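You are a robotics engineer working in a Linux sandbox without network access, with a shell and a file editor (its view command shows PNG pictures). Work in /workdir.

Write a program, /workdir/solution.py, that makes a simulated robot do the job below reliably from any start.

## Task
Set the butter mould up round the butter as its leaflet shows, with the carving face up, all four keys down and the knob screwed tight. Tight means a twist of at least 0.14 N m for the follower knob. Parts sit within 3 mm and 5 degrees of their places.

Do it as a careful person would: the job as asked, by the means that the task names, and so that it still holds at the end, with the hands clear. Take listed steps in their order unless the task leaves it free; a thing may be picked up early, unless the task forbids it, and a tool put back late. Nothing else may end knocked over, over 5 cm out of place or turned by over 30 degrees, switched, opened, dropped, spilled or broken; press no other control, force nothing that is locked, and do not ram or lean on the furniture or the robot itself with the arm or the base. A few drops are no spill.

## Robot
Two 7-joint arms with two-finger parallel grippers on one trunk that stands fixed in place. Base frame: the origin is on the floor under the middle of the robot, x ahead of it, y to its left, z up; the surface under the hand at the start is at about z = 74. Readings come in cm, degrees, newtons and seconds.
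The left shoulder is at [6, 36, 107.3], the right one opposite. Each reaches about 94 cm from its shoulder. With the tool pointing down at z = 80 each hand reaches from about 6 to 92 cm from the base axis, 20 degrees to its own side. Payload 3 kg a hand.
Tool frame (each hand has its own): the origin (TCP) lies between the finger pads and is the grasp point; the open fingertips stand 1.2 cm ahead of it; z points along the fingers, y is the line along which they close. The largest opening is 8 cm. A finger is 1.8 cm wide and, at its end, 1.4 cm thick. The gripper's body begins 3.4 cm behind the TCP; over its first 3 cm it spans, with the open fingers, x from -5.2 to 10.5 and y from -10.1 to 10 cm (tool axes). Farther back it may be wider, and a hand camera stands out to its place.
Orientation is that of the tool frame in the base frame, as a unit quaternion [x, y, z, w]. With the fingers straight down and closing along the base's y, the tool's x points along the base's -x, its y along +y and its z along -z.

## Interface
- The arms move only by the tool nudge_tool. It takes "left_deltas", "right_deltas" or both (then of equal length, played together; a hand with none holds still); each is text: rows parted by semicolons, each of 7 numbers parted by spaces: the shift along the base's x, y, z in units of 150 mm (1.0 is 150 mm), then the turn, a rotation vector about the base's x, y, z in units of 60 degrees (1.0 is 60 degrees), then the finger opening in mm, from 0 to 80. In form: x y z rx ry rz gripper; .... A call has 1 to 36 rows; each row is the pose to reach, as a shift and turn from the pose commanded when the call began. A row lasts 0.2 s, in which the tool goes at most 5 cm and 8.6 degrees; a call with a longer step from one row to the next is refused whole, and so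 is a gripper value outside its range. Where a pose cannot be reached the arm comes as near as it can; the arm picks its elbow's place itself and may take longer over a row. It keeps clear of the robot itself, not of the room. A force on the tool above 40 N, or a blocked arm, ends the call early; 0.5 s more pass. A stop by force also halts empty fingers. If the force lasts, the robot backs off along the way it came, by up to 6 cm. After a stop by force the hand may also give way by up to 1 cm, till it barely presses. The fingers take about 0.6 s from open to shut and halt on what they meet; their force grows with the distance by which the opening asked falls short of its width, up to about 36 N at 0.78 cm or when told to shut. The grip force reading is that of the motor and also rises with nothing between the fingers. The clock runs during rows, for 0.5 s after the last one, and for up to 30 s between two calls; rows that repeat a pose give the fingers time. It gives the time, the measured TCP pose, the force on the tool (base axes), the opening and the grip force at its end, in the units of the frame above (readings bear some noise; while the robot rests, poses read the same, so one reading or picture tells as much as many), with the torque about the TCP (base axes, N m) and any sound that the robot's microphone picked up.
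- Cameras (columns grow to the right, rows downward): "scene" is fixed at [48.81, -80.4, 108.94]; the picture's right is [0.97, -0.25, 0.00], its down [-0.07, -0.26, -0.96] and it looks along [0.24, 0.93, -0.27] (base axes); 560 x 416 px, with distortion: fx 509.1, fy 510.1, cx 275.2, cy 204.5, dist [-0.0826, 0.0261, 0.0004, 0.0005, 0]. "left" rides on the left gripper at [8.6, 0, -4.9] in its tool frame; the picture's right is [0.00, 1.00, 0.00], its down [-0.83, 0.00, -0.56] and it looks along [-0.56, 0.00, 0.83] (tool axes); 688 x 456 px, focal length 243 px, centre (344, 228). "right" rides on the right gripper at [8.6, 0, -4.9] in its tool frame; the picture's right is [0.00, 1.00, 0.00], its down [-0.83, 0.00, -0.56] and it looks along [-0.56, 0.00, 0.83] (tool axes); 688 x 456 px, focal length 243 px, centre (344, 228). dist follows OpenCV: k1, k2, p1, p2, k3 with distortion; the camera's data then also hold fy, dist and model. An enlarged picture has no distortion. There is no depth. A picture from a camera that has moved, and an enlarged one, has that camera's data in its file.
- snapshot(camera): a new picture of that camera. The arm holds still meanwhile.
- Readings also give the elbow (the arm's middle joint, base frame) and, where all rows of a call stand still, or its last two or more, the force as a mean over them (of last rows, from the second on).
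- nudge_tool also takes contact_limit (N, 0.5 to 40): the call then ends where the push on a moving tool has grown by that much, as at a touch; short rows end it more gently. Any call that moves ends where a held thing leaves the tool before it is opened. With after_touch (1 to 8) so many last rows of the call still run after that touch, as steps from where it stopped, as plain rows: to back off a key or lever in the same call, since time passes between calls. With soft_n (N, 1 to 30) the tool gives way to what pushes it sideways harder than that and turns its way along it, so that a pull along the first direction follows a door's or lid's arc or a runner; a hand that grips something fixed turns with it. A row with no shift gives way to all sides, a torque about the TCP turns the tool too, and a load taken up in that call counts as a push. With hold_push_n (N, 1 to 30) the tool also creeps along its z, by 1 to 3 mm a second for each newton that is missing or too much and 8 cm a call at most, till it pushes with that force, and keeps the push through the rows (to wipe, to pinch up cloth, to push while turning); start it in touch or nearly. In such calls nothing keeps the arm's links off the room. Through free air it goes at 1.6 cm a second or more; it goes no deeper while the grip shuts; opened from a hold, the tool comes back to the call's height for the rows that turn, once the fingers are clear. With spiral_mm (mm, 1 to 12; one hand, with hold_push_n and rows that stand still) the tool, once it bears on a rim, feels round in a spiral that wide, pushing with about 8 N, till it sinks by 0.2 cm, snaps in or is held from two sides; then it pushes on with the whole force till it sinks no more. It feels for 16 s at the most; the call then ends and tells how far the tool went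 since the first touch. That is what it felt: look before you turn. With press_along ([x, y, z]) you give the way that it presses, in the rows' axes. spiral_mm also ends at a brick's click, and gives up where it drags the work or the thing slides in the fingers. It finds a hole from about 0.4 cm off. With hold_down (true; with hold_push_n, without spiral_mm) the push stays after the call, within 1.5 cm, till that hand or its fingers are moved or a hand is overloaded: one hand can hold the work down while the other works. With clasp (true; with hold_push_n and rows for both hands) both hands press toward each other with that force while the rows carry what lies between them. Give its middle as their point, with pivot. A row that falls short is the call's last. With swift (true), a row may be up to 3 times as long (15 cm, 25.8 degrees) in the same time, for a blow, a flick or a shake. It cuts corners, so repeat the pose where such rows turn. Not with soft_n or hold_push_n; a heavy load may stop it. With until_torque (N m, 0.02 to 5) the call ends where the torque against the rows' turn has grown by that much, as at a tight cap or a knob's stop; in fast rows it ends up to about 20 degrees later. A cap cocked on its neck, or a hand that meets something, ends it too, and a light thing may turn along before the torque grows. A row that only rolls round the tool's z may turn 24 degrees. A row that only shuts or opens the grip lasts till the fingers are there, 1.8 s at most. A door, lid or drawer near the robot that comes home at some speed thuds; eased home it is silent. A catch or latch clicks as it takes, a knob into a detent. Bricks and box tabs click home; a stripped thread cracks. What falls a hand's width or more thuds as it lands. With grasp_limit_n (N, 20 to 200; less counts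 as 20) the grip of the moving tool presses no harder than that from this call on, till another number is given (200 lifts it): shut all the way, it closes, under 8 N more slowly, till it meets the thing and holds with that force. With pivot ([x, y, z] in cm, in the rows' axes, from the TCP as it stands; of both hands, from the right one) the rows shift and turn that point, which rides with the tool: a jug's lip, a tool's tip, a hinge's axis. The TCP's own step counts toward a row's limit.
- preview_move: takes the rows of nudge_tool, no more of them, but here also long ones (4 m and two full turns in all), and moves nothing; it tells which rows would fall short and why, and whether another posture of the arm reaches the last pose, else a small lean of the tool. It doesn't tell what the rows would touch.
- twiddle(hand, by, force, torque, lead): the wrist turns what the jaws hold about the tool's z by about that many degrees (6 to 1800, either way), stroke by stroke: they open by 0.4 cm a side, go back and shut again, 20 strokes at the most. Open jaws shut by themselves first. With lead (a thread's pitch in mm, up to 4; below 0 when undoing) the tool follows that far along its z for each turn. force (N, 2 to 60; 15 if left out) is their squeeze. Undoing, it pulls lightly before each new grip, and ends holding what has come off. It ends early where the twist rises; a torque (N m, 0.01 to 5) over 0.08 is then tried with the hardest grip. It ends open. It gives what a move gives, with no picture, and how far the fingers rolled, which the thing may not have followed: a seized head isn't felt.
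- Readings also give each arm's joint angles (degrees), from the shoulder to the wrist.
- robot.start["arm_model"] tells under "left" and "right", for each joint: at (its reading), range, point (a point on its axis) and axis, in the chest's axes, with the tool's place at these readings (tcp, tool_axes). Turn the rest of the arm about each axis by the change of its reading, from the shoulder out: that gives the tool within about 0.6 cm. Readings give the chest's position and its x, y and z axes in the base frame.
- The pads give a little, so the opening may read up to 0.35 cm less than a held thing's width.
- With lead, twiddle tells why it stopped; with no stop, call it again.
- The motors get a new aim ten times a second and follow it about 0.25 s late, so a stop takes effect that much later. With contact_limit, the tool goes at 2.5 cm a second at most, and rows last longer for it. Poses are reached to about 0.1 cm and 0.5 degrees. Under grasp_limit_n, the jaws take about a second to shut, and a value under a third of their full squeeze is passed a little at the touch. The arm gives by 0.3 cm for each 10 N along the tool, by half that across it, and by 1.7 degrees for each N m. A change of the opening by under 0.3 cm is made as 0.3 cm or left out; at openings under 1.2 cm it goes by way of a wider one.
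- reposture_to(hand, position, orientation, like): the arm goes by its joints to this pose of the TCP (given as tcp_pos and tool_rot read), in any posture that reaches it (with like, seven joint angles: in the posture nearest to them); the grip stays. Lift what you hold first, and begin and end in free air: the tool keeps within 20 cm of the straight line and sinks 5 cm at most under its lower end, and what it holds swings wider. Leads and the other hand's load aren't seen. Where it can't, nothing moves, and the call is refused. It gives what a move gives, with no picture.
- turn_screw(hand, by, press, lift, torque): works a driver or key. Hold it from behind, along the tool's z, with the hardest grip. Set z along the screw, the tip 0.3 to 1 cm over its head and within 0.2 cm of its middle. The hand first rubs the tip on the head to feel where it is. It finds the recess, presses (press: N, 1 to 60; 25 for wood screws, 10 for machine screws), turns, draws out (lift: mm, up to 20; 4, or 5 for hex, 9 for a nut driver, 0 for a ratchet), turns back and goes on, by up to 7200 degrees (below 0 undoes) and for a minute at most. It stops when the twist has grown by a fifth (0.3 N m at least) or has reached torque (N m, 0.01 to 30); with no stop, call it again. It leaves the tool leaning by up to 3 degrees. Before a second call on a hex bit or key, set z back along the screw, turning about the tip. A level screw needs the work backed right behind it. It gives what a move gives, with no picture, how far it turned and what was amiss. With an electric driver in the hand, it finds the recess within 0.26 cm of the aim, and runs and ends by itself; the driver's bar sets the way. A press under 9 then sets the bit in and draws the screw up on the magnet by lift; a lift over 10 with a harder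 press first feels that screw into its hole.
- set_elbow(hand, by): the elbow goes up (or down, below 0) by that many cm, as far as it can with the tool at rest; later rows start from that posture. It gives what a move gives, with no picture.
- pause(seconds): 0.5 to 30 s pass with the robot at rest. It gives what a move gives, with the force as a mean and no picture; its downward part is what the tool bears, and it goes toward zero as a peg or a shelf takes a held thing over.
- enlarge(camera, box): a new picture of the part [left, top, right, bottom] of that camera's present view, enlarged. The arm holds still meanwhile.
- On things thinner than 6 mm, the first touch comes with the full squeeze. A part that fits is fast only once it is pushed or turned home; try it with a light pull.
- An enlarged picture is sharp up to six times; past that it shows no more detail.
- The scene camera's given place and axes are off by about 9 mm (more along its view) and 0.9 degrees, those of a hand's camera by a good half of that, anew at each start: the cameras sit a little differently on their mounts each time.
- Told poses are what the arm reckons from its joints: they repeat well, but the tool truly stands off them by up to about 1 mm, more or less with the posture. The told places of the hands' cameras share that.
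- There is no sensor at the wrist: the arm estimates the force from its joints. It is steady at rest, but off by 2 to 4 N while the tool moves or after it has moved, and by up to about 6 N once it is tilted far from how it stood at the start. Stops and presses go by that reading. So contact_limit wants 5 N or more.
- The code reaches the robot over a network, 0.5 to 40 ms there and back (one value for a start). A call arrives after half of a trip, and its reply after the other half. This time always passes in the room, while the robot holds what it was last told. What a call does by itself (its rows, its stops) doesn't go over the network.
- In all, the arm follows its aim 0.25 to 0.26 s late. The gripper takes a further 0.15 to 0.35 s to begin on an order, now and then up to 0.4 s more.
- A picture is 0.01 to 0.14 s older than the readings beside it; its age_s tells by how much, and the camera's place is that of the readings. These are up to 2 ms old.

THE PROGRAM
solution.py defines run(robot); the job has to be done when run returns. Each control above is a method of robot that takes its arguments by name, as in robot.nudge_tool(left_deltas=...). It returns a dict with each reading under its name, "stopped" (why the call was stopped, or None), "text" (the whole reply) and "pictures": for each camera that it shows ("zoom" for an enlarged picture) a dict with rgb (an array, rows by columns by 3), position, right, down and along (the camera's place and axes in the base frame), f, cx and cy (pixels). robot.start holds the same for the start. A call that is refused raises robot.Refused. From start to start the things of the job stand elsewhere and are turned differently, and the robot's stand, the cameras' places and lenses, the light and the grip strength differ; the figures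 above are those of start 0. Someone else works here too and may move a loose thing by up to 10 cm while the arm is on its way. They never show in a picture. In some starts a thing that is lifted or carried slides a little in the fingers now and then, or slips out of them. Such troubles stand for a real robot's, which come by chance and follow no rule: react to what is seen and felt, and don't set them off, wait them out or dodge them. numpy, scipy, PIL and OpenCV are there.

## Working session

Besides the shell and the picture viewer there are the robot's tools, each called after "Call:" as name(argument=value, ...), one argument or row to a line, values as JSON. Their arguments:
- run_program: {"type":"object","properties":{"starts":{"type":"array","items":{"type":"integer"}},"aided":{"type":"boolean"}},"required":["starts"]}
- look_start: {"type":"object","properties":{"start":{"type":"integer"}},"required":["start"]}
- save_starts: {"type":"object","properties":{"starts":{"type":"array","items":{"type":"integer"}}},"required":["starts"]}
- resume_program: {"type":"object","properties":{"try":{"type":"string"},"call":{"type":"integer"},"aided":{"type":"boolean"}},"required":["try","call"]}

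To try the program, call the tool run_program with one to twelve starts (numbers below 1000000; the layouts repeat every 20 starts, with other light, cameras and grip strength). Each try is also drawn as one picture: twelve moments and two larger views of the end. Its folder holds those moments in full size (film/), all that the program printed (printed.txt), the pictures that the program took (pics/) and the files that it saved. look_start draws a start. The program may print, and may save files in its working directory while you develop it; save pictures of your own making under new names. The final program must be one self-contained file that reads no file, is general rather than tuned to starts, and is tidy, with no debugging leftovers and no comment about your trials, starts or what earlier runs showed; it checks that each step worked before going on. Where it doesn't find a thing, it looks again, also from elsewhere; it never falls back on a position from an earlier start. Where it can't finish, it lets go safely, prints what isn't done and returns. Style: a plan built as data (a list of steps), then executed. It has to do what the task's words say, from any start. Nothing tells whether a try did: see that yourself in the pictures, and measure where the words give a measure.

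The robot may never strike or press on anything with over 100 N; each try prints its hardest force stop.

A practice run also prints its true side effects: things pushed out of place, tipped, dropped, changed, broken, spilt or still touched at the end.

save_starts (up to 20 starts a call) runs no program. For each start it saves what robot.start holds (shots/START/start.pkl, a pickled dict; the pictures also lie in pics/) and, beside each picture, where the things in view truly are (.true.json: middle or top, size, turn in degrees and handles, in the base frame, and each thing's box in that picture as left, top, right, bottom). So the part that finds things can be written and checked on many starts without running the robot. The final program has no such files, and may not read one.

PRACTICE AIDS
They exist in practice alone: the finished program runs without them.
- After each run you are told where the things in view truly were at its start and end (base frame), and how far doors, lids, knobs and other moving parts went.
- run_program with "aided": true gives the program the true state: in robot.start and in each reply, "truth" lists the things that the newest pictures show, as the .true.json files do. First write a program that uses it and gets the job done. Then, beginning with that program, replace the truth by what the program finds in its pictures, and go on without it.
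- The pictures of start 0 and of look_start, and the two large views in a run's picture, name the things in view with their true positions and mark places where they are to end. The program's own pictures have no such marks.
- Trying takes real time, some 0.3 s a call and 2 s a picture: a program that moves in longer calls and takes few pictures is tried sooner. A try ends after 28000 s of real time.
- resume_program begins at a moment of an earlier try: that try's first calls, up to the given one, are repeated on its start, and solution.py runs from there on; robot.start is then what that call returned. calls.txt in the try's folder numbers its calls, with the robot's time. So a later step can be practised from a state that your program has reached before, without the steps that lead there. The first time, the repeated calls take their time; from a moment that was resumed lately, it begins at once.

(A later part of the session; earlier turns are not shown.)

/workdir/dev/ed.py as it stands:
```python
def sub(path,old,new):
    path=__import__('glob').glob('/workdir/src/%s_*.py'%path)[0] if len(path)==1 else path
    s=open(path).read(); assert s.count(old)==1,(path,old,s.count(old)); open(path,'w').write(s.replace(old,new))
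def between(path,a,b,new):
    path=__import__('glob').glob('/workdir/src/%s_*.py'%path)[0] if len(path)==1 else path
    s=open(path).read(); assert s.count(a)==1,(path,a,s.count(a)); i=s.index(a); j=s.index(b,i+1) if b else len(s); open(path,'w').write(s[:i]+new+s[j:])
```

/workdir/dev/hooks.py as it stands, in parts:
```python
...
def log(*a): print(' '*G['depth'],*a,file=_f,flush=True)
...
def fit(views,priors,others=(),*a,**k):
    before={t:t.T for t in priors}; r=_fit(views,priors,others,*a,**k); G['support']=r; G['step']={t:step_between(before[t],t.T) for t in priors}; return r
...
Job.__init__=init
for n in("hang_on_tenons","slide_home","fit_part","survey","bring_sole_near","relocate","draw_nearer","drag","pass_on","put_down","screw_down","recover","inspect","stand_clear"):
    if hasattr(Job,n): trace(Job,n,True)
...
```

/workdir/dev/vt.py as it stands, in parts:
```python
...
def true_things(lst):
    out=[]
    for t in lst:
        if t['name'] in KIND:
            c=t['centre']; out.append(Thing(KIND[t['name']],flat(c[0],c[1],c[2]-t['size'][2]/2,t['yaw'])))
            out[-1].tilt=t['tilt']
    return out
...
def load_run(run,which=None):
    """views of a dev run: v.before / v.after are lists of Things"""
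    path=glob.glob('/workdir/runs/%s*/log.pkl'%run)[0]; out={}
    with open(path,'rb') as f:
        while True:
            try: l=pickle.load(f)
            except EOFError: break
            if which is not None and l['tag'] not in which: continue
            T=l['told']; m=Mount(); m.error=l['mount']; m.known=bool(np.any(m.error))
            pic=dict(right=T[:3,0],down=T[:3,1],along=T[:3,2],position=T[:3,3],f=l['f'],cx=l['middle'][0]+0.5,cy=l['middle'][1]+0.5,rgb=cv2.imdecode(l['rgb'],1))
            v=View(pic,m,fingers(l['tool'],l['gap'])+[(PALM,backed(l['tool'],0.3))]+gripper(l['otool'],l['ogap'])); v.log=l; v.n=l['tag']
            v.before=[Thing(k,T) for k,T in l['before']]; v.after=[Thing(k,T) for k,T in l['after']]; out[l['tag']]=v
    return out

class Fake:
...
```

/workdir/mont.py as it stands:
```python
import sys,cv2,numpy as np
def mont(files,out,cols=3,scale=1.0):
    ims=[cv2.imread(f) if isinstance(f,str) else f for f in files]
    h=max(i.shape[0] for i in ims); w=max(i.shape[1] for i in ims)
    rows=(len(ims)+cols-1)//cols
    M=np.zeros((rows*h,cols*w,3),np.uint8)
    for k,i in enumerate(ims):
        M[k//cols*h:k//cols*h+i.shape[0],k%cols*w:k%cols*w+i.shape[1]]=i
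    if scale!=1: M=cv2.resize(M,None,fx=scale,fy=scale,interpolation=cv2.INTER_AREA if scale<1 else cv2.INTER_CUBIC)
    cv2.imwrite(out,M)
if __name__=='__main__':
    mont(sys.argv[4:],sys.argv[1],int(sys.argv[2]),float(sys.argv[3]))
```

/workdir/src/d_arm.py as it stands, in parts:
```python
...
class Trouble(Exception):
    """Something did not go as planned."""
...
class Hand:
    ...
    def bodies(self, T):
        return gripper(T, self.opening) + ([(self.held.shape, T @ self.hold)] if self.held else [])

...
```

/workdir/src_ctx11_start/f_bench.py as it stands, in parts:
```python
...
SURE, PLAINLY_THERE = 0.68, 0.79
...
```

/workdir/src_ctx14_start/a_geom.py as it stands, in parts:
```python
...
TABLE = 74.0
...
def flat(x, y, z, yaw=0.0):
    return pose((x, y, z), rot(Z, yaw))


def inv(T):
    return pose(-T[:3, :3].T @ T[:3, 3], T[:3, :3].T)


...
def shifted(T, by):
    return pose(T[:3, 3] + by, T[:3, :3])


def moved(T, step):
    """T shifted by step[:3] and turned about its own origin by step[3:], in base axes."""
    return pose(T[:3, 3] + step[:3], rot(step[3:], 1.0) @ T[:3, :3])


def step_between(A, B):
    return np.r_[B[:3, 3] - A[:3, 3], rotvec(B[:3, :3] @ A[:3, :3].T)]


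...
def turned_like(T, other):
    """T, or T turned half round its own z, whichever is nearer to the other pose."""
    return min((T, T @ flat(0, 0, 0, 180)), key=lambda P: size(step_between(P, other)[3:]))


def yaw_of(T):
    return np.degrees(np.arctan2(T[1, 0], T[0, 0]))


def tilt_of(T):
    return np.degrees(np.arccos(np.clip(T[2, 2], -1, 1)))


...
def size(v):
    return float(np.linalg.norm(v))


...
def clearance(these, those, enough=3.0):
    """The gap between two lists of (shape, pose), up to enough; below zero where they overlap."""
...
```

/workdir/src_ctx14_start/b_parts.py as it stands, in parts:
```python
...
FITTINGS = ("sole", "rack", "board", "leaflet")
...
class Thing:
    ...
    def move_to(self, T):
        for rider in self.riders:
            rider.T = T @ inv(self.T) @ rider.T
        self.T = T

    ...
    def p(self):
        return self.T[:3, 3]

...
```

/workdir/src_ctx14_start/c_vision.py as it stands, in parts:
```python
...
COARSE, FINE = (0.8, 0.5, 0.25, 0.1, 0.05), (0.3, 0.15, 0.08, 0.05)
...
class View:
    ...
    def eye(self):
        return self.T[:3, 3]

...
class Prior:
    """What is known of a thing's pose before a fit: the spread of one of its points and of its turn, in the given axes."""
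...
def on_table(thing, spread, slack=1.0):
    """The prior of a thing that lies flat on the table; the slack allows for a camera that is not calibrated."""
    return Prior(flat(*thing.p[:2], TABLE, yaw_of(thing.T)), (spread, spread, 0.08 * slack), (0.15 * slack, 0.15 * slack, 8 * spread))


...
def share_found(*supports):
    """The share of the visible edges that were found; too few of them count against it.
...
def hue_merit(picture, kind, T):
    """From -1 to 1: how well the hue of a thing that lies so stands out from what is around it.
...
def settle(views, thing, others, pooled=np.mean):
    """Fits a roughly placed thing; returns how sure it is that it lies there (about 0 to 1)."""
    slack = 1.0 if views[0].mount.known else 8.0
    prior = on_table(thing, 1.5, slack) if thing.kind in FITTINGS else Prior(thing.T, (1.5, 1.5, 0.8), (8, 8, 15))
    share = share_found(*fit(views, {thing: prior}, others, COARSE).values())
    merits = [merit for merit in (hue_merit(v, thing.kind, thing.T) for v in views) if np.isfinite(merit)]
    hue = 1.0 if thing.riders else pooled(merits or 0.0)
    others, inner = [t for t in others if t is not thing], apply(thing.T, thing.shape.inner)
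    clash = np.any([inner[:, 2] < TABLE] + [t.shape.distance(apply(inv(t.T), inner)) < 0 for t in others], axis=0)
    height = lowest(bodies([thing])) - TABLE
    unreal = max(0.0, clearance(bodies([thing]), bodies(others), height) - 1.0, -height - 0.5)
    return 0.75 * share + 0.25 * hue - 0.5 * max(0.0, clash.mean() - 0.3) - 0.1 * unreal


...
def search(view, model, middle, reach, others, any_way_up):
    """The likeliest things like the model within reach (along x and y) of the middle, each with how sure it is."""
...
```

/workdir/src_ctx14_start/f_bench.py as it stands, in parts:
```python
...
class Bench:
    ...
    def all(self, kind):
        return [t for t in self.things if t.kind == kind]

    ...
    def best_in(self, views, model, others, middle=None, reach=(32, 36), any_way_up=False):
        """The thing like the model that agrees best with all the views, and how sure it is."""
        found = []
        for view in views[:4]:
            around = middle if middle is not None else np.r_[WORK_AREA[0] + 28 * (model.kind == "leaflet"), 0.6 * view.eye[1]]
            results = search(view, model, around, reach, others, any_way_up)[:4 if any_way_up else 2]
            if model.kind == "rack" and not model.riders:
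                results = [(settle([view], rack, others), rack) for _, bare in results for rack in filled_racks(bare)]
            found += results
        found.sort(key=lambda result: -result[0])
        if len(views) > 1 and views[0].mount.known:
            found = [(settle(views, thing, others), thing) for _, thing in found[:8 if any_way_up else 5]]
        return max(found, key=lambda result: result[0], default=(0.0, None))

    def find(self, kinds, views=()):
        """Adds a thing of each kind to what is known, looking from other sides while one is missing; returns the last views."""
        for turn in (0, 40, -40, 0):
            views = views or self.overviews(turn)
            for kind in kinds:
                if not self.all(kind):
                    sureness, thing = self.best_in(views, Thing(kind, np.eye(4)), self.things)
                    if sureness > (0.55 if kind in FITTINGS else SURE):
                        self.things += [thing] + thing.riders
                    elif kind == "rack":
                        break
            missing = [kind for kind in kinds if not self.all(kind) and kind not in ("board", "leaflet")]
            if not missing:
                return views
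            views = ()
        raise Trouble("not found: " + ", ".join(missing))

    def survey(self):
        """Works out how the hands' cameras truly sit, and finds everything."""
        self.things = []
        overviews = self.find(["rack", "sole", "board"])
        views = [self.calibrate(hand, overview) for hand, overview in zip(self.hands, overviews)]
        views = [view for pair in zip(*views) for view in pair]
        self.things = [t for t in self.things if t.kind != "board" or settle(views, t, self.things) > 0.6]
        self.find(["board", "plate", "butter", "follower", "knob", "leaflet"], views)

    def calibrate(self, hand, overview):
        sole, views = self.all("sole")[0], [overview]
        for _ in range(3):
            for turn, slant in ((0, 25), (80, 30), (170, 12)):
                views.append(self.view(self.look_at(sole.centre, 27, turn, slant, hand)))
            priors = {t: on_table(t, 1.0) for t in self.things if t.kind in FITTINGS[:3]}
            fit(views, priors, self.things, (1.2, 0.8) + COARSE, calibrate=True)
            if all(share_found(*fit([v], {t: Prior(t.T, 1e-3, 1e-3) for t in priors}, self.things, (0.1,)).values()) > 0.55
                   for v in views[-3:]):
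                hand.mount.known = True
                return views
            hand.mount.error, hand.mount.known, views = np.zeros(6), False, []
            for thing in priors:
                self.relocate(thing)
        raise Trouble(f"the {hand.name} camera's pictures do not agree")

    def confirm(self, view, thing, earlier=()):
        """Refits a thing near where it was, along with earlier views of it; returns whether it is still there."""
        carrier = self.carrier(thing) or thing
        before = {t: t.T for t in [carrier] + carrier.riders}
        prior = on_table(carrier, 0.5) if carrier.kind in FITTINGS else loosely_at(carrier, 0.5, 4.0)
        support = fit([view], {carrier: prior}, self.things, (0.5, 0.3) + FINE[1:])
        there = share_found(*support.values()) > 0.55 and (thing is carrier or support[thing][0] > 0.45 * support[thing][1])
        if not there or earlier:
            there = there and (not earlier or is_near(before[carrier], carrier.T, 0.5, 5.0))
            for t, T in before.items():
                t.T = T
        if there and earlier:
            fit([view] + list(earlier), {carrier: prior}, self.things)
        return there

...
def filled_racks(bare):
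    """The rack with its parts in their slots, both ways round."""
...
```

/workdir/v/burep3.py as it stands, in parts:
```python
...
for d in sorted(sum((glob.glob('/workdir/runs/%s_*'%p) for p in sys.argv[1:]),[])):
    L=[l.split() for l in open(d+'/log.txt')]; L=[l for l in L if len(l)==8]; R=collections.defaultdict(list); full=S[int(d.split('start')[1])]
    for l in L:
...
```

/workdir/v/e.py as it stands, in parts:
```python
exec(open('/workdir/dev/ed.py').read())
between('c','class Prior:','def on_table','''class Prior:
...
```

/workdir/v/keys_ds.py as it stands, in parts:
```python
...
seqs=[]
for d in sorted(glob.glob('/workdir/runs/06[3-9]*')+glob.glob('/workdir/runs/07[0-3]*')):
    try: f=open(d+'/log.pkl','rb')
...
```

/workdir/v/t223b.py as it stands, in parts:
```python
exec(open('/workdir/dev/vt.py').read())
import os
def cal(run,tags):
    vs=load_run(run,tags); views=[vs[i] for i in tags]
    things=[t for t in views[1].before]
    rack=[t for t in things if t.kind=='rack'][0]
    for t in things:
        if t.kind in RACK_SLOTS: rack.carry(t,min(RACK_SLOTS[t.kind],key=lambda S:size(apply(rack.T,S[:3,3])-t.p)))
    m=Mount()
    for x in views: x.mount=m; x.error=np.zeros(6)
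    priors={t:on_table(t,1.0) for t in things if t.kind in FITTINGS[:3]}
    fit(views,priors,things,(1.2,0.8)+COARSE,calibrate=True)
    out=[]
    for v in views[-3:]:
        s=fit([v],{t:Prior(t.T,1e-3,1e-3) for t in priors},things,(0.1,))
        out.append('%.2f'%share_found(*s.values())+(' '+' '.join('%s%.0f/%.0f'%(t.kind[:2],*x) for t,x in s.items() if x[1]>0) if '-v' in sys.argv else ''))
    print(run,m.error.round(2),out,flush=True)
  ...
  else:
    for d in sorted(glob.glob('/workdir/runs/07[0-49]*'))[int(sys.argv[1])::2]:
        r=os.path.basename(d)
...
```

```bash
cd /workdir && export OMP_NUM_THREADS=1 OPENBLAS_NUM_THREADS=1 && python3 - <<'E'
exec(open('/workdir/dev/ed.py').read())
sub('c','''    slack = 1.0 if views[0].mount.known else 8.0
    prior = on_table(thing, 1.5, slack) if thing.kind in FITTINGS else Prior(thing.T, (1.5, 1.5, 0.8), (8, 8, 15))''',
'''    doubt = 0.0 if views[0].mount.known else 1.8
    prior = on_table(thing, 1.5, 1 + 5 * doubt) if thing.kind in FITTINGS else Prior(thing.T, (1.5, 1.5, 0.8), (8, 8, 15))''')
sub('c',"clash = np.any([inner[:, 2] < TABLE] +","clash = np.any([inner[:, 2] < TABLE - doubt] +")
sub('c',"unreal = max(0.0, clearance(bodies([thing]), bodies(others), height) - 1.0, -height - 0.5)","unreal = max(0.0, clearance(bodies([thing]), bodies(others), height) - 1.0 - doubt, -height - 0.5 - doubt)")
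sub('f','''            results = search(view, model, around, reach, others, any_way_up)[:4 if any_way_up else 2]
            if model.kind == "rack" and not model.riders:
                results = [(settle([view], rack, others), rack) for _, bare in results for rack in filled_racks(bare)]
            found += results
''','''            results = search(view, model, around, reach, others, any_way_up)
            if model.kind == "rack" and not model.riders:
                found += [(settle([view], rack, others), rack) for _, bare in results[:4] for rack in filled_racks(bare)]
            else:
                found += results[:4 if any_way_up else 2]
''')
E
cat > v/calt.py <<'E'
# synthetic mount errors: find + calibrate on recorded views.  usage: calt.py part nparts scale
exec(open('/workdir/dev/vt.py').read())
import os
part,nparts,scale=int(sys.argv[1]),int(sys.argv[2]),float(sys.argv[3])
if len(sys.argv)>4: exec(open(sys.argv[4]).read())
seen={}
for d in sorted(glob.glob('/workdir/runs/06[3-9]*')+glob.glob('/workdir/runs/07[0-49]*')):
    s=int(d.split('start')[1])
    if s!=223 and os.path.exists(d+'/log.pkl') and 'best_in rack' in open(d+'/log.txt').read(300): seen[s]=os.path.basename(d)
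runs=sorted(seen.values())[-40:]
class Mock(Bench):
    def overviews(s,turn=0):
        if turn: raise Trouble('second overview')
        return s.ov
    def look_at(s,p,d,turn=0,slant=0,hand=None): return hand
    def view(s,hand,*a):
        if not s.q[hand.name]: raise Trouble('more views')
        return s.q[hand.name].pop(0)
    def relocate(s,t): raise Trouble('relocate')
for i,r in list(enumerate(runs))[part::nparts]:
    vs=load_run(r,range(0,9))
    if len(vs)<9 or [vs[k].log['hand'][0] for k in range(8)]!=list('lrlllrrr'): continue
    rng=np.random.default_rng(i); b=Mock(Fake()); true={}
    txt=[l for l in open('/workdir/runs/%s/log.txt'%r) if l.strip().startswith('calibrate')]
    for h,l in zip(b.hands,txt):
        m=np.array(l.split('[')[1].split(']')[0].split(),float)
        e=scale*rng.normal(size=6)*[0.3,0.3,0.53,0.33,0.33,0.33]; e[2]=rng.choice([-1,1])*rng.uniform(0.4,0.85)*scale; true[h.name]=e
        for v in vs.values():
            if v.log['hand']==h.name: v.told=v.told@moved(np.eye(4),m)@inv(moved(np.eye(4),e)); v.mount=h.mount
    b.ov=[vs[0],vs[1]]; b.q={'left':[vs[2],vs[3],vs[4]],'right':[vs[5],vs[6],vs[7]]}
    ref={t.kind:t for t in vs[8].before}; t0=time.time(); out=''
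    try:
        ov=b.find(['rack','sole','board']); out+=' '.join('%s%.1f'%(t.kind[:2],size(t.p[:2]-ref[t.kind].p[:2])) for t in b.things if t.kind in FITTINGS)+' (%.0fs)'%(time.time()-t0)
        for h,o in zip(b.hands,ov):
            b.calibrate(h,o); d=h.mount.error-true[h.name]; out+=' | %.2f %.2f'%(size(d[:3]),size(d[3:]))+(' BAD' if size(d[:3])>0.15 or size(d[3:])>0.25 else '')
    except Trouble as e: out+=' FAIL %s'%e
    print(r[:3]+r[9:],'z%+.1f%+.1f'%(true['left'][2],true['right'][2]),out,'%.0fs'%(time.time()-t0),flush=True)
E
(python3 v/calt.py 0 2 2 > v/c0.txt 2>&1 & python3 v/calt.py 1 2 2 > v/c1.txt 2>&1; wait); cat v/c0.txt v/c1.txt | wc -l; cat v/c0.txt v/c1.txt | grep "BAD\|FAIL\|Err"; head -4 v/c0.txt
```

```text
37
068162 z+1.5+1.5 ra0.5 so0.1 bo1.9 (13s) | 0.02 0.06 FAIL relocate 19s
068167 z+0.8-1.2 ra1.8 so1.7 bo47.8 (13s) FAIL relocate 16s
069170 z+1.0+1.7 ra1.1 so1.1 bo8.8 (13s) | 0.05 0.06 | 0.33 0.61 BAD 19s
069173 z+0.9+0.8 ra1.9 so1.7 bo1.3 (13s) FAIL relocate 15s
070182 z-1.6+1.5 ra1.3 so1.5 bo0.2 (13s) FAIL relocate 16s
071161 z+0.9+1.2 ra1.0 so1.4 bo51.0 (13s) FAIL relocate 15s
071185 z-1.4+1.2 ra3.3 so1.3 bo0.8 (12s) FAIL relocate 15s
072190 z+1.3+1.7 ra1.0 so1.0 bo2.0 (13s) | 0.03 0.06 FAIL relocate 18s
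073200 z-1.6+1.0 ra0.9 so1.2 bo1.1 (13s) FAIL relocate 16s
073206 z+0.9+1.5 ra1.0 so1.3 bo1.4 (12s) | 0.02 0.02 | 0.10 0.67 BAD 18s
074204 z+1.0+1.0 ra2.1 so1.7 bo51.2 (12s) FAIL relocate 15s
074215 z+1.4+1.2 ra1.1 so1.1 bo0.7 (13s) FAIL relocate 15s
079212 z-1.6+1.6 ra1.5 so1.4 bo0.2 (13s) FAIL relocate 17s
079221 z+1.6+1.0 ra0.6 so0.9 bo50.1 (13s) | 0.03 0.05 FAIL relocate 18s
068174 z+0.9-1.5 ra1.3 so1.5 bo61.6 (12s) FAIL relocate 15s
069171 z+0.8-1.6 ra0.6 so0.6 bo47.3 (12s) | 0.04 0.03 FAIL relocate 18s
069176 z+1.5-1.3 ra1.1 so1.4 bo1.0 (12s) FAIL relocate 15s
070183 z+0.9-0.9 ra1.4 so1.6 bo1.7 (14s) FAIL relocate 16s
071184 z+0.8+1.5 ra2.5 so1.4 bo1.3 (13s) FAIL relocate 16s
071186 z+1.7-1.2 ra0.7 so1.1 bo1.0 (13s) | 0.02 0.05 FAIL relocate 18s
072187 z+1.5+0.8 ra1.4 so1.1 bo49.5 (13s) FAIL relocate 16s
072194 z+1.3+1.4 ra1.4 so0.6 bo0.7 (13s) FAIL relocate 15s
073203 z-1.0-1.1 ra1.3 so0.9 bo1.1 (13s) | 0.21 1.50 BAD | 0.19 0.47 BAD 18s
074202 z-1.5+0.9 ra0.4 so0.4 bo6.9 (12s) | 0.05 0.09 FAIL relocate 17s
074205 z+1.0-1.1 ra1.9 so1.3 bo1.5 (13s) FAIL relocate 15s
079188 z+1.3+0.8 ra0.5 so1.6 bo1.4 (12s) | 0.03 0.11 FAIL relocate 18s
079220 z-1.6-0.8 ra0.8 so1.8 bo1.7 (15s) | 0.02 0.04 | 0.27 0.33 BAD 21s
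079225 z+1.0-1.0 ra1.2 so1.0 bo55.9 (12s) FAIL relocate 14s
068162 z+1.5+1.5 ra0.5 so0.1 bo1.9 (13s) | 0.02 0.06 FAIL relocate 19s
068167 z+0.8-1.2 ra1.8 so1.7 bo47.8 (13s) FAIL relocate 16s
069170 z+1.0+1.7 ra1.1 so1.1 bo8.8 (13s) | 0.05 0.06 | 0.33 0.61 BAD 19s
069173 z+0.9+0.8 ra1.9 so1.7 bo1.3 (13s) FAIL relocate 15s
```

```bash
cd /workdir && export OMP_NUM_THREADS=1 OPENBLAS_NUM_THREADS=1 && grep -n "def turned_like" -A6 src/*.py | cut -c1-170; grep -n "def moved\|def step_between" -A4 src/a_geom.py; cat src/h_run.py; grep -n "def recover" -A32 src/g_job.py; grep -n "mount\b\|\.known" src/*.py | grep -v "^src/c_\|^src/f_"
```

```text
src/a_geom.py:67:def turned_like(T, other):
src/a_geom.py-68-    """T, or T turned half round its own z, whichever is nearer to the other pose."""
src/a_geom.py-69-    return min((T, T @ flat(0, 0, 0, 180)), key=lambda P: size(step_between(P, other)[3:]))
src/a_geom.py-70-
src/a_geom.py-71-
src/a_geom.py-72-def yaw_of(T):
src/a_geom.py-73-    return np.degrees(np.arctan2(T[1, 0], T[0, 0]))
53:def moved(T, step):
54-    """T shifted by step[:3] and turned about its own origin by step[3:], in base axes."""
55-    return pose(T[:3, 3] + step[:3], rot(step[3:], 1.0) @ T[:3, :3])
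56-
57-
58:def step_between(A, B):
59-    return np.r_[B[:3, 3] - A[:3, 3], rotvec(B[:3, :3] @ A[:3, :3].T)]
60-
61-
62-def is_near(A, B, shift, turn):


PLAN = [("survey",), ("bring_sole_near",),
        ("fit_part", "end", 0), ("fit_part", "end", 1),
        ("fit_part", "plate", 0),
        ("fit_part", "butter", 0),
        ("hang_on_tenons", "side", 0), ("slide_home", "side", 0),
        ("hang_on_tenons", "side", 1), ("slide_home", "side", 1),
        ("fit_part", "key", 0), ("fit_part", "key", 1), ("fit_part", "key", 2), ("fit_part", "key", 3),
        ("fit_part", "follower", 0),
        ("fit_part", "knob", 0),
        ("check_mould",)]
ATTEMPTS = 7


def words_for(step):
    return " ".join(str(word) for word in step).replace("_", " ")


def run(robot):
    """Always does the first step of the plan that is not done, so that a step that came undone is taken up again."""
    job, attempts, troubled = Job(robot), collections.Counter(), False
    while (left := [step for step in PLAN if step not in job.done]) and attempts[left[0]] < ATTEMPTS:
        step = left[0]
        try:
            if troubled:
                job.recover()
                troubled = False
            else:
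                attempts[step] += 1
                getattr(job, step[0])(*step[1:])
                job.done.add(step)
        except (Trouble, robot.Refused) as trouble:
            print(f"{words_for(step)}: {trouble}")
            attempts[step] += troubled
            troubled = True
    job.stand_clear()
    print("Not done: " + "; ".join(map(words_for, left)) if left else "The mould is set up.")
503:    def recover(self):
504-        for hand in sorted(self.hands, key=lambda hand: hand.held is not None):
505-            self.withdraw(hand)
506-        if ("survey",) in self.done:
507-            self.inspect()
508-            if self.overreach(self.sole.T) > 0.5 and ("plate", 0) not in self.fitted:
509-                self.done.discard(("bring_sole_near",))
510-
511-    def stand_clear(self):
512-        """Lays down whatever is still held, and parks both hands."""
513-        for hand in self.hands:
514-            with contextlib.suppress(Trouble, self.robot.Refused):
515-                self.withdraw(hand)
516-        for hand in self.hands:
517-            with contextlib.suppress(Trouble, self.robot.Refused):
518-                if hand.held:
519-                    self.put_down(hand)
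520-                    self.park(hand)
src/d_arm.py:43:        self.mount = Mount()
src/d_arm.py:224:        view = View(picture, self.mount, own + gripper(other.tool, other.gap))
```

```bash
cd /workdir && export OMP_NUM_THREADS=1 OPENBLAS_NUM_THREADS=1 && python3 - <<'E'
exec(open('/workdir/dev/ed.py').read())
s=open('src/f_bench.py').read()
a=s.index("    def survey(self):"); b=s.index("    def confirm(self")
s=s[:a]+'''    def survey(self):
        """Works out how the hands' cameras truly sit, and finds everything."""
        self.things = []
        for hand in self.hands:
            hand.mount.error, hand.mount.known = np.zeros(6), False
        overviews = self.find(["sole"])
        close = [view for pair in zip(*[self.calibrate(hand) for hand in self.hands]) for view in pair]
        self.find(["rack", "board"], overviews + close)
        fittings = [t for t in self.things if t.kind in FITTINGS]
        fit(overviews + close, {t: on_table(t, 1.0) for t in fittings}, self.things, COARSE[1:], calibrate=True)
        for view in close:
            if share_found(*fit([view], {t: Prior(t.T, 1e-3, 1e-3) for t in fittings}, self.things, (0.1,)).values()) < 0.6:
                raise Trouble("the pictures do not agree")
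        self.find(["board", "plate", "butter", "follower", "knob", "leaflet"], overviews + close)

    def calibrate(self, hand):
        """Finds the sole in close views from three sides, and fits the camera's mount so that they agree; returns the views."""
        sole, sightings = self.all("sole")[0], {}
        for turn, slant in ((0, 25), (80, 30), (170, 12)):
            view = self.view(self.look_at(sole.centre, 27, turn, slant, hand))
            sureness, seen = self.best_in([view], sole, [], sole.centre, (12, 12))
            if sureness < SURE:
                raise Trouble("the sole is not where it was")
            sightings[view] = turned_like(seen.T, sole.T)
            sole.move_to(flat(*seen.p[:2], TABLE, yaw_of(sightings[view])))
        for view, T in sightings.items():
            view.error = step_between(np.eye(4), inv(view.told) @ sole.T @ inv(T) @ view.told)
        fit(list(sightings), {sole: on_table(sole, 2.0)}, (), COARSE[1:], calibrate=True)
        hand.mount.known = True
        return list(sightings)

'''+s[b:]
s=s.replace("if sureness > (0.55 if kind in FITTINGS else SURE):","if sureness > SURE:")
open('src/f_bench.py','w').write(s)
s=open('v/calt.py').read()
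a=s.index("    try:\n        ov=b.find"); b=s.index("    except Trouble")
s=s[:a]+'''    rough=[]; _c=b.calibrate; _b=b.best_in; sure=[]
    def cal(h):
        x=_c(h); d=h.mount.error-true[h.name]; rough.append('%.2f/%.2f'%(size(d[:3]),size(d[3:]))); return x
    def bi(*a,**k):
        x=_b(*a,**k); sure.append('%s%.2f'%(a[1].kind[0],x[0])); return x
    _f=b.find
    b.calibrate=cal; b.best_in=bi; b.find=lambda kinds,*a: None if 'plate' in kinds else _f(kinds,*a)
    try:
        b.survey()
        for t in b.things:
            if t.kind in FITTINGS and size(t.p[:2]-ref[t.kind].p[:2])>0.15: out+=' BAD %s%.1f'%(t.kind[:2],size(t.p[:2]-ref[t.kind].p[:2]))
        for h in b.hands:
            d=h.mount.error-true[h.name]; out+=' | %.2f/%.2f'%(size(d[:3]),size(d[3:]))+(' BAD' if size(d[:3])>0.15 or size(d[3:])>0.25 else '')
'''+s[b:].replace("out,'%.0fs'","*sure,*rough,out,'%.0fs'")
open('v/calt.py','w').write(s)
E
(python3 v/calt.py 0 2 2 > v/c0.txt 2>&1 & python3 v/calt.py 1 2 2 > v/c1.txt 2>&1; wait); cat v/c0.txt v/c1.txt | wc -l; cat v/c0.txt v/c1.txt | grep "BAD\|FAIL\|Err"; echo; head -8 v/c0.txt
```

```text
37
068162 z+1.5+1.5 s0.90 s0.89 s0.88 s0.89 s0.82 s0.83 s0.87 r0.90 b0.81 0.06/0.43 0.13/0.45  BAD bo0.8 | 0.06/0.06 | 0.09/0.13 50s
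069170 z+1.0+1.7 s0.78 s0.81 s0.78 s0.83 s0.81 s0.79 s0.86 r0.89 b0.79 0.12/0.56 0.08/0.14  BAD bo8.4 | 0.07/0.18 | 0.07/0.05 45s
070182 z-1.6+1.5 s0.87 s0.85 s0.83 s0.86 s0.83 s0.81 s0.87 r0.90 b0.81 0.06/0.12 0.03/0.11  BAD bo0.7 | 0.02/0.12 | 0.03/0.05 48s
071161 z+0.9+1.2 s0.74 s0.82 s0.78 s0.84 s0.82 s0.81 s0.87 r0.75 b0.68 0.28/1.14 0.19/0.69  FAIL the pictures do not agree 48s
071185 z-1.4+1.2 s0.82 s0.82 s0.65  FAIL the sole is not where it was 4s
072169 z-1.6+1.7 s0.88 s0.87 s0.71 s0.66  FAIL the sole is not where it was 5s
072190 z+1.3+1.7 s0.87 s0.88 s0.88 s0.88 s0.82 s0.85 s0.87 r0.91 b0.82 0.14/0.32 0.13/0.21  BAD ra0.2 BAD bo3.2 | 0.03/0.03 | 0.05/0.25 BAD 48s
073180 z-1.7-0.8 s0.90 s0.80 s0.71 s0.62  FAIL the sole is not where it was 5s
073200 z-1.6+1.0 s0.85 s0.83 s0.67  FAIL the sole is not where it was 4s
074204 z+1.0+1.0 s0.87 s0.57  FAIL the sole is not where it was 3s
074211 z-0.9-1.2 s0.90 s0.84 s0.63  FAIL the sole is not where it was 4s
074215 z+1.4+1.2 s0.82 s0.84 s0.85 s0.81 s0.82 s0.62 0.03/0.52  FAIL the sole is not where it was 7s
079212 z-1.6+1.6 s0.84 s0.85 s0.87 s0.82 s0.81 s0.63 0.11/0.31  FAIL the sole is not where it was 7s
079221 z+1.6+1.0 s0.64  FAIL second overview 2s
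068165 z-1.2+1.1 s0.84 s0.86 s0.68  FAIL the sole is not where it was 4s
068174 z+0.9-1.5 s0.86 s0.90 s0.89 s0.92 s0.85 s0.62 0.15/0.35  FAIL the sole is not where it was 7s
069171 z+0.8-1.6 s0.85 s0.83 s0.78 s0.78 s0.81 s0.53 0.17/0.39  FAIL the sole is not where it was 7s
069176 z+1.5-1.3 s0.79 s0.88 s0.87 s0.87 s0.81 s0.83 s0.86 r0.91 b0.81 0.06/0.38 0.12/0.65  BAD ra0.2 BAD bo0.7 | 0.07/0.10 | 0.05/0.13 50s
070175 z+1.6+1.7 s0.85 s0.85 s0.84 s0.78 s0.63 0.17/0.64  FAIL the sole is not where it was 6s
070183 z+0.9-0.9 s0.88 s0.81 s0.85 s0.80 s0.89 s0.90 s0.89 r0.90 b0.85 0.03/0.09 0.10/0.25  BAD bo0.2 | 0.04/0.20 | 0.05/0.08 47s
071184 z+0.8+1.5 s0.82 s0.62  FAIL the sole is not where it was 3s
071186 z+1.7-1.2 s0.81 s0.58  FAIL the sole is not where it was 3s
073181 z-0.9-1.6 s0.74 s0.80 s0.62  FAIL the sole is not where it was 4s
073203 z-1.0-1.1 s0.78 s0.85 s0.87 s0.85 s0.84 s0.85 s0.87 r0.77 b0.70 0.12/1.05 0.14/0.91  BAD ra0.2 | 0.04/0.03 | 0.05/0.23 51s
074202 z-1.5+0.9 s0.90 s0.89 s0.68  FAIL the sole is not where it was 4s
079188 z+1.3+0.8 s0.75 s0.56  FAIL the sole is not where it was 3s
079220 z-1.6-0.8 s0.89 s0.74 s0.74 s0.77 s0.72 s0.78 s0.73 r0.69 b0.56 0.31/0.68 0.27/1.55  FAIL the pictures do not agree 45s
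079225 z+1.0-1.0 s0.80 s0.85 s0.88 s0.87 s0.82 s0.63 0.17/0.63  FAIL the sole is not where it was 6s

068162 z+1.5+1.5 s0.90 s0.89 s0.88 s0.89 s0.82 s0.83 s0.87 r0.90 b0.81 0.06/0.43 0.13/0.45  BAD bo0.8 | 0.06/0.06 | 0.09/0.13 50s
068167 z+0.8-1.2 s0.91 s0.90 s0.84 s0.86 s0.84 s0.84 s0.83 r0.91 b0.84 0.12/0.28 0.10/0.37  | 0.01/0.03 | 0.01/0.03 49s
069170 z+1.0+1.7 s0.78 s0.81 s0.78 s0.83 s0.81 s0.79 s0.86 r0.89 b0.79 0.12/0.56 0.08/0.14  BAD bo8.4 | 0.07/0.18 | 0.07/0.05 45s
069173 z+0.9+0.8 s0.83 s0.89 s0.91 s0.86 s0.87 s0.83 s0.81 r0.91 b0.84 0.07/0.49 0.12/0.48  | 0.02/0.02 | 0.02/0.05 46s
070182 z-1.6+1.5 s0.87 s0.85 s0.83 s0.86 s0.83 s0.81 s0.87 r0.90 b0.81 0.06/0.12 0.03/0.11  BAD bo0.7 | 0.02/0.12 | 0.03/0.05 48s
071161 z+0.9+1.2 s0.74 s0.82 s0.78 s0.84 s0.82 s0.81 s0.87 r0.75 b0.68 0.28/1.14 0.19/0.69  FAIL the pictures do not agree 48s
071185 z-1.4+1.2 s0.82 s0.82 s0.65  FAIL the sole is not where it was 4s
072169 z-1.6+1.7 s0.88 s0.87 s0.71 s0.66  FAIL the sole is not where it was 5s
```

```bash
cd /workdir && export OMP_NUM_THREADS=1 OPENBLAS_NUM_THREADS=1 && python3 - <<'E'
s=open('src/f_bench.py').read()
a=s.index("    def calibrate(self, hand):"); b=s.index("    def confirm(self")
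s=s[:a]+'''    def sight(self, view, thing):
        """Where a thing seems to lie in the picture of a camera that may sit nearer or farther than told."""
        results = []
        for depth in (0.0, -1.2, 1.2):
            view.error = np.r_[depth * Z, 0 * Z]
            sureness, seen = self.best_in([view], thing, [], thing.centre, (12, 12))
            results.append((sureness, view.told @ inv(view.T) @ turned_like(seen.T, thing.T)))
        sureness, T = max(results, key=lambda result: result[0])
        if sureness < SURE:
            raise Trouble(f"the {thing.kind} is not where it was")
        return T

    def calibrate(self, hand, overview):
        """Sights the sole from three sides, and fits the camera's mount so that all agrees; returns the new views."""
        sole = self.all("sole")[0]
        views = [self.view(self.look_at(sole.centre, 27, turn, slant, hand)) for turn, slant in ((0, 25), (80, 30), (170, 12))]
        for view in [overview] + views:
            view.error = step_between(np.eye(4), inv(view.told) @ sole.T @ inv(self.sight(view, sole)) @ view.told)
        fit([overview] + views, {sole: on_table(sole, 2.0)}, (), COARSE[1:], calibrate=True)
        self.check_agreement([overview] + views, [sole])
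        hand.mount.known = True
        return views

    def check_agreement(self, views, things):
        for view in views:
            if share_found(*fit([view], {t: Prior(t.T, 1e-3, 1e-3) for t in things}, self.things, (0.1,)).values()) < 0.55:
                raise Trouble("the pictures do not agree")

'''+s[b:]
s=s.replace('''        close = [view for pair in zip(*[self.calibrate(hand) for hand in self.hands]) for view in pair]
''','''        close = [view for pair in zip(*map(self.calibrate, self.hands, overviews)) for view in pair]
''')
s=s.replace('''        for view in close:
            if share_found(*fit([view], {t: Prior(t.T, 1e-3, 1e-3) for t in fittings}, self.things, (0.1,)).values()) < 0.6:
                raise Trouble("the pictures do not agree")
''','''        self.check_agreement(close, fittings)
''')
open('src/f_bench.py','w').write(s)
s=open('v/calt.py').read()
s=s.replace("def cal(h):\n        x=_c(h)","def cal(h,o):\n        x=_c(h,o)")
s=s.replace("x=_b(*a,**k); sure.append('%s%.2f'%(a[1].kind[0],x[0])); return x","x=_b(*a,**k); sure.append('%s%.0f'%(a[1].kind[0] if a[1].kind!='sole' else '',100*x[0])); return x")
s=s.replace("*sure,*rough","sure[0],*['%d'%max(map(int,sure[k:k+3])) for k in range(1,min(len(sure)-2,25),3) if sure[k+2].isdigit()],*sure[25:],*rough")
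s=s.replace("None if 'plate' in kinds else","None if 'plate' in kinds else (1/0 if 'rack' in kinds and os.environ.get('ROUGH') else 0) or").replace("    except Trouble as e:","    except ZeroDivisionError: pass\n    except Trouble as e:")
open('v/calt.py','w').write(s)
E
export ROUGH=1; (python3 v/calt.py 0 2 2 > v/c0.txt 2>&1 & python3 v/calt.py 1 2 2 > v/c1.txt 2>&1; wait); cat v/c0.txt v/c1.txt | cut -c1-120
```

```text
068162 z+1.5+1.5 90 90 89 88 89 81 84 83 87 0.05/0.07 0.07/0.14  21s
068167 z+0.8-1.2 91 91 90 84 86 85 84 84 83 0.09/0.17 0.07/0.18  20s
069170 z+1.0+1.7 78 78 81 78 83 75 81 78 86 0.02/0.07 0.04/0.05  19s
069173 z+0.9+0.8 83 83 89 91 86 82 88 83 81 0.08/0.24 0.06/0.11  19s
070182 z-1.6+1.5 87 87 86 83 86 80 83 82 87 0.06/0.08 0.04/0.11  19s
071161 z+0.9+1.2 74 74 82 79 84 75 82 81 87 0.13/0.30 0.08/0.24  18s
071185 z-1.4+1.2 82 80 82 87 85 82 83 83 89 0.16/0.35 0.02/0.20  19s
072169 z-1.6+1.7 88 84 87 89 89 88 87 89 91 0.14/0.21 0.01/0.05  19s
072190 z+1.3+1.7 87 87 88 88 88 80 83 85 87 0.08/0.18 0.14/0.23  19s
073180 z-1.7-0.8 90 82 80 85 87 91 88 92 91 0.14/0.09 0.07/0.03  19s
073200 z-1.6+1.0 85 77 83 84 87 85 81 84 87 0.08/0.07 0.10/0.27  19s
073206 z+0.9+1.5 75 74 82 86 87 76 83 86 89 0.06/0.18 0.08/0.16  19s
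074204 z+1.0+1.0 87 77 59  FAIL the sole is not where it was 6s
074207 z-1.7+1.7 89 89 88 87 86 88 87 84 89 0.10/0.14 0.02/0.19  19s
074211 z-0.9-1.2 90 89 84 84 83 86 90 89 87 0.08/0.11 0.13/0.16  20s
074215 z+1.4+1.2 82 83 84 85 81 82 82 84 80 0.04/0.15 0.10/0.88  19s
079212 z-1.6+1.6 84 84 86 87 83 83 81 83 78 0.11/0.10 0.03/0.05  19s
079221 z+1.6+1.0 64  FAIL second overview 2s
068165 z-1.2+1.1 84 83 87 88 87 78 79 80 87 0.06/0.03 0.07/0.15  21s
068174 z+0.9-1.5 86 86 90 89 92 87 87 83 87 0.05/0.10 0.12/0.09  20s
069171 z+0.8-1.6 85 84 84 78 78 77 81 58 0.05/0.10  FAIL the sole is not where it was 18s
069176 z+1.5-1.3 79 82 88 87 88 74 82 83 86 0.04/0.13 0.08/0.16  20s
070175 z+1.6+1.7 85 82 85 84 78 85 85 84 83 0.05/0.11 0.02/0.29  19s
070183 z+0.9-0.9 88 85 81 85 80 88 89 90 89 0.05/0.08 0.08/0.23  19s
071184 z+0.8+1.5 82 74 85 80 84 84 84 85 87 0.13/0.26 0.04/0.04  18s
071186 z+1.7-1.2 81 75 80 84 83 80 86 73 89 0.05/0.21 0.12/0.11  18s
072187 z+1.5+0.8 92 92 91 86 85 88 89 85 87 0.02/0.05 0.03/0.17  19s
072194 z+1.3+1.4 82 76 84 83 86 83 86 86 89 0.03/0.05 0.03/0.05  19s
073181 z-0.9-1.6 74 72 80 77 82 75 83 82 90 0.13/0.21 0.14/0.21  19s
073203 z-1.0-1.1 78 77 85 87 85 79 84 85 87 0.05/0.09 0.12/0.29  19s
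074202 z-1.5+0.9 90 90 89 68  FAIL the sole is not where it was 9s
074205 z+1.0-1.1 78 76 87 90 90 78 83 82 88 0.05/0.10 0.11/0.20  20s
074209 z-1.1-1.4 80 78 85 87 87 89 89 90 90 0.08/0.06 0.07/0.16  20s
079188 z+1.3+0.8 75 79 83 81 85 75 82 82 85 0.06/0.16 0.04/0.21  19s
079220 z-1.6-0.8 89 79 74 81 77 90 87 91 90 0.18/0.20 0.13/0.23  20s
079222 z+0.9+1.4 91 91 90 89 90 88 86 84 89 0.04/0.07 0.09/0.17  19s
079225 z+1.0-1.0 80 80 85 89 86 80 82 80 88 0.02/0.07 0.08/0.12  20s
```

```bash
cd /workdir && export OMP_NUM_THREADS=1 OPENBLAS_NUM_THREADS=1 && python3 - <<'E'
s=open('v/calt.py').read()
s=s[:s.index("    rough=[]")]
s=s.replace("    vs=load_run(r,range(0,9))","    if r[:3]+r[9:] not in ('074204','079221','069171','074202'): continue\n    vs=load_run(r,range(0,9))")
s+='''    k={'074204':2,'079221':0,'069171':6,'074202':3}[r[:3]+r[9:]]; v=vs[k]; sole=ref['sole']; print(r,true[v.log['hand']].round(1))
    for depth in (0,-1.2,1.2,true[v.log['hand']][2],None):
        v.error=np.r_[depth*Z,0*Z] if depth is not None else true[v.log['hand']]
        res=search(v,sole,sole.centre,(12,12),[],False); t=res[0][1]
        exp=v.T@inv(v.told@moved(np.eye(4),true[v.log['hand']]))@sole.T
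        print(depth,['%.2f'%x[0] for x in res[:3]],step_between(exp,turned_like(t.T,exp)).round(1),'exp z %.1f tilt %.1f'%(exp[2,3]-74,tilt_of(exp)),'hue %.2f'%hue_merit(v,'sole',t.T))
'''
open('v/calt2.py','w').write(s)
E
python3 v/calt2.py 0 1 2
```

```text
069_start171 [ 0.4  1.  -1.6 -0.8 -0.6  1.1]
0 ['0.54', '0.52', '0.48'] [-0.9 -2.4  2.1  2.8  1.3  1.5] exp z -2.0 tilt 0.9 hue 1.00
-1.2 ['0.83', '0.58', '0.57'] [ 0.  -0.   0.   0.1 -0.1 -0. ] exp z -1.1 tilt 0.9 hue 1.00
1.2 ['0.60', '0.58', '0.53'] [ 1.7 -2.4  3.3  4.3  1.6  1.8] exp z -2.9 tilt 0.9 hue 1.00
-1.607909847297694 ['0.83', '0.61', '0.60'] [ 0.  -0.   0.   0.1 -0.  -0. ] exp z -0.8 tilt 0.9 hue 1.00
None ['0.83', '0.60', '0.60'] [ 0. -0.  0.  0. -0. -0.] exp z 0.1 tilt 0.0 hue 1.00
074_start202 [ 0.2 -0.  -1.5 -1.5  0.   0.6]
0 ['0.68', '0.59', '0.58'] [ 0.1 -0.4  0.4 -3.8  0.8 -0.1] exp z -1.5 tilt 1.5 hue 1.00
-1.2 ['0.87', '0.62', '0.61'] [ 0.1 -0.1  0.   0.2 -0.2 -0.2] exp z -0.6 tilt 1.5 hue 1.00
1.2 ['0.63', '0.60', '0.59'] [ 0.3 -0.2  0.8 -3.3 -0.9  0.6] exp z -2.4 tilt 1.5 hue 1.00
-1.5082408536437644 ['0.87', '0.62', '0.61'] [ 0.1 -0.1  0.   0.2 -0.2 -0.2] exp z -0.3 tilt 1.5 hue 1.00
None ['0.86', '0.62', '0.59'] [ 0.1 -0.1  0.   0.2 -0.2 -0.2] exp z 0.0 tilt 0.1 hue 1.00
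074_start204 [-1.2 -1.8  1.   1.   0.9 -0.3]
0 ['0.57', '0.55', '0.55'] [ 0.7  0.3 -1.   0.1 -0.5  0. ] exp z 2.1 tilt 1.2 hue 1.00
-1.2 ['0.55', '0.48', '0.45'] [-5.2 -5.2 -2.2  2.4 -1.3  0. ] exp z 3.0 tilt 1.2 hue 0.93
1.2 ['0.59', '0.54', '0.54'] [ 0.6  0.2 -0.8  0.3  0.5  0.3] exp z 1.1 tilt 1.2 hue 1.00
0.9522799241844074 ['0.59', '0.58', '0.57'] [ 0.9 -0.7 -1.2 -0.7 -0.9 -0.7] exp z 1.3 tilt 1.2 hue 1.00
None ['0.82', '0.64', '0.60'] [-0.1  0.   0.   0.2  0.   0. ] exp z 0.0 tilt 0.1 hue 1.00
079_start221 [-0.7 -0.2  1.6 -0.2  0.7  0.1]
0 ['0.53', '0.45', '0.40'] [ 0.8 -1.  -1.9  0.5  0.  -0. ] exp z 1.9 tilt 0.8 hue 0.56
-1.2 ['0.50', '0.45', '0.42'] [ 1.1 -1.5 -2.8 -0.3  0.1 -0.3] exp z 3.0 tilt 0.8 hue 0.49
1.2 ['0.61', '0.41', '0.39'] [ 0.  -0.1 -0.  -0.  -0.1  0. ] exp z 0.8 tilt 0.8 hue 0.56
1.5878190111382615 ['0.61', '0.39', '0.39'] [ 0.  -0.1 -0.   0.  -0.   0. ] exp z 0.5 tilt 0.8 hue 0.56
None ['0.61', '0.40', '0.38'] [ 0.  -0.1 -0.  -0.  -0.1 -0. ] exp z 0.0 tilt 0.0 hue 0.55
```

```bash
cd /workdir && export OMP_NUM_THREADS=1 OPENBLAS_NUM_THREADS=1 && python3 - <<'E'
s=open('src/f_bench.py').read()
a=s.index("    def sight(self"); b=s.index("    def calibrate(self")
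s=s[:a]+'''    def sight(self, view, thing):
        """Where a thing seems to lie in the picture of a camera that may sit higher or lower than told."""
        best = (0.55, None)
        for rise in (0.0, -0.8, 0.8, -1.6, 1.6, -2.4, 2.4):
            if best[0] < 0.8:
                view.error = np.r_[rise * view.told[2, :3], 0 * Z]
                sureness, seen = self.best_in([view], thing, [], thing.centre, (12, 12))
                best = max(best, (sureness, shifted(turned_like(seen.T, thing.T), -rise * Z)), key=lambda result: result[0])
        if best[1] is None:
            raise Trouble(f"the {thing.kind} is not where it was")
        return best[1]

'''+s[b:]
s=s.replace("if sureness > SURE:\n                        self.things +=","if sureness > (0.55 if kind in FITTINGS else SURE):\n                        self.things +=")
open('src/f_bench.py','w').write(s)
s=open('v/calt.py').read()
s=s.replace("sure[0],*['%d'%max(map(int,sure[k:k+3])) for k in range(1,min(len(sure)-2,25),3) if sure[k+2].isdigit()],*sure[25:],*rough","len(sure),*[x for x in sure if not x.isdigit()],*rough")
open('v/calt.py','w').write(s)
E
unset ROUGH; (timeout 570 python3 v/calt.py 0 3 2 > v/c0.txt 2>&1 & timeout 570 python3 v/calt.py 1 3 2 > v/c1.txt 2>&1; wait); cat v/c0.txt v/c1.txt | cut -c1-140
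```

```text
068162 z+1.5+1.5 12 r90 b82 0.05/0.07 0.07/0.13  | 0.06/0.07 | 0.10/0.12 53s
068174 z+0.9-1.5 13 r90 b85 0.05/0.10 0.12/0.09  | 0.01/0.02 | 0.02/0.03 52s
069173 z+0.9+0.8 11 r91 b86 0.08/0.25 0.06/0.10  | 0.02/0.02 | 0.02/0.05 49s
070175 z+1.6+1.7 19 r90 b88 0.05/0.11 0.02/0.29  | 0.04/0.01 | 0.08/0.06 57s
071161 z+0.9+1.2 29 r89 b88 0.13/0.30 0.08/0.24  BAD ra0.2 | 0.04/0.13 | 0.03/0.20 68s
071186 z+1.7-1.2 31 r90 b91 0.05/0.22 0.12/0.11  | 0.01/0.08 | 0.04/0.08 71s
072190 z+1.3+1.7 13 r91 b83 0.08/0.19 0.14/0.22  BAD ra0.2 BAD bo3.2 | 0.03/0.03 | 0.05/0.25 BAD 57s
073181 z-0.9-1.6 35 r90 b88 0.13/0.22 0.14/0.21  | 0.06/0.09 | 0.06/0.11 71s
073206 z+0.9+1.5 23 r91 b93 0.06/0.17 0.07/0.16  | 0.03/0.08 | 0.02/0.03 75s
068165 z-1.2+1.1 27 r90 b82 0.06/0.03 0.07/0.15  | 0.01/0.09 | 0.08/0.22 67s
069170 z+1.0+1.7 35 r89 b81 0.02/0.07 0.04/0.06  BAD bo8.4 | 0.07/0.17 | 0.07/0.05 72s
069176 z+1.5-1.3 18 r91 b80 0.04/0.13 0.09/0.16  BAD ra0.2 BAD bo0.7 | 0.06/0.10 | 0.05/0.13 58s
070182 z-1.6+1.5 14 r90 b82 0.06/0.08 0.04/0.11  BAD bo0.7 | 0.02/0.12 | 0.03/0.05 54s
071184 z+0.8+1.5 20 r90 b80 0.13/0.25 0.04/0.04  | 0.05/0.07 | 0.06/0.13 60s
072169 z-1.6+1.7 15 r91 b77 0.14/0.20 0.01/0.05  | 0.03/0.12 | 0.02/0.02 72s
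072194 z+1.3+1.4 17 r88 b82 0.03/0.05 0.03/0.05  | 0.02/0.10 | 0.03/0.03 61s
073200 z-1.6+1.0 17 r89 b78 0.08/0.07 0.10/0.28  | 0.03/0.06 | 0.03/0.07 73s
```

```bash
cd /workdir && export OMP_NUM_THREADS=1 OPENBLAS_NUM_THREADS=1 && python3 - <<'E'
exec(open('/workdir/dev/vt.py').read())
for r in ('069_start170','072_start190','070_start182','069_start176','071_start161'):
    vs=load_run(r,range(0,10)); tr={}
    for v in vs.values():
        for t in true_things(v.log['truth'] or []): tr[t.kind]=t
    ref={t.kind:t for t in vs[8].before}
    print(r,{k:(ref[k].p-tr[k].p)[:2].round(2) for k in ('board','rack','sole') if k in tr and k in ref})
E
sed -n 60,125p runs/079_start222/log.txt | cut -c1-190 | grep -n -i "butter\|closings\|\*" | head -30
```

```text
069_start170 {'board': array([-8.36, -0.23]), 'rack': array([0.05, 0.12]), 'sole': array([8.32, 0.4 ])}
072_start190 {'board': array([-3.08, -0.21]), 'rack': array([ 0.12, -0.02]), 'sole': array([ 8.42, -0.55])}
070_start182 {'board': array([-0.92, -0.14]), 'rack': array([-0.15,  0.02]), 'sole': array([9.64, 3.14])}
069_start176 {'board': array([-0.69,  0.04]), 'rack': array([-0.05,  0.2 ]), 'sole': array([12.46,  0.25])}
071_start161 {'board': array([0.02, 0.04]), 'rack': array([-0.16,  0.2 ]), 'sole': array([2.12, 1.02])}
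14: > fit_part butter 0 call 102 t 237.8
15:  examine [v34,v35] butter@[ 87.9  -25.35  76.72]/91/t16 but 160/172 true[-0.    0.15  0.08] 
16:  choose_pick butter@[ 87.9  -25.35  76.72]/91/t16 [None,None] JNone (23s)
17:  > draw_nearer butter@[ 87.9  -25.35  76.72]/91/t16 call 106 t 245.1
18:   confirm v36 True butter@[ 87.88 -25.35  76.75]/91/t16 step[-0.02 -0.01  0.03 -0.15 -0.01 -0.17] but 77/85 true[0.02 0.15 0.05] 
19:  examine [v37,v38] butter@[ 79.6  -25.56  77.37]/91/t0 but 159/171 true[0.   0.16 0.03] 
20:  choose_pick butter@[ 79.6  -25.56  77.37]/91/t0 [right,G(p[0.  0.  2.3] z[ 0.  0. -1.] y[0. 1. 0.] w5.4 r0 o8.0)] J[ 66.22   0.27  49.47 -83.1 ] 
21:  confirm v39 True butter@[ 79.61 -25.56  77.37]/91/t0 step[0.01 0.01 0.   0.04 0.04 0.03] but 238/257 true[-0.01  0.16  0.03] 
22:  confirm v40 True butter@[ 79.6  -25.56  77.39]/91/t0 step[-0.01 -0.    0.02  0.04 -0.1  -0.02] but 239/256 true[0.   0.16 0.01] 
23:  closings 35N n5 4.79>4.86/3.8 4.91>4.96/1.5 5.03>5.02/0.8 5.15>5.19/0.0 5.48>5.40/1.0
```

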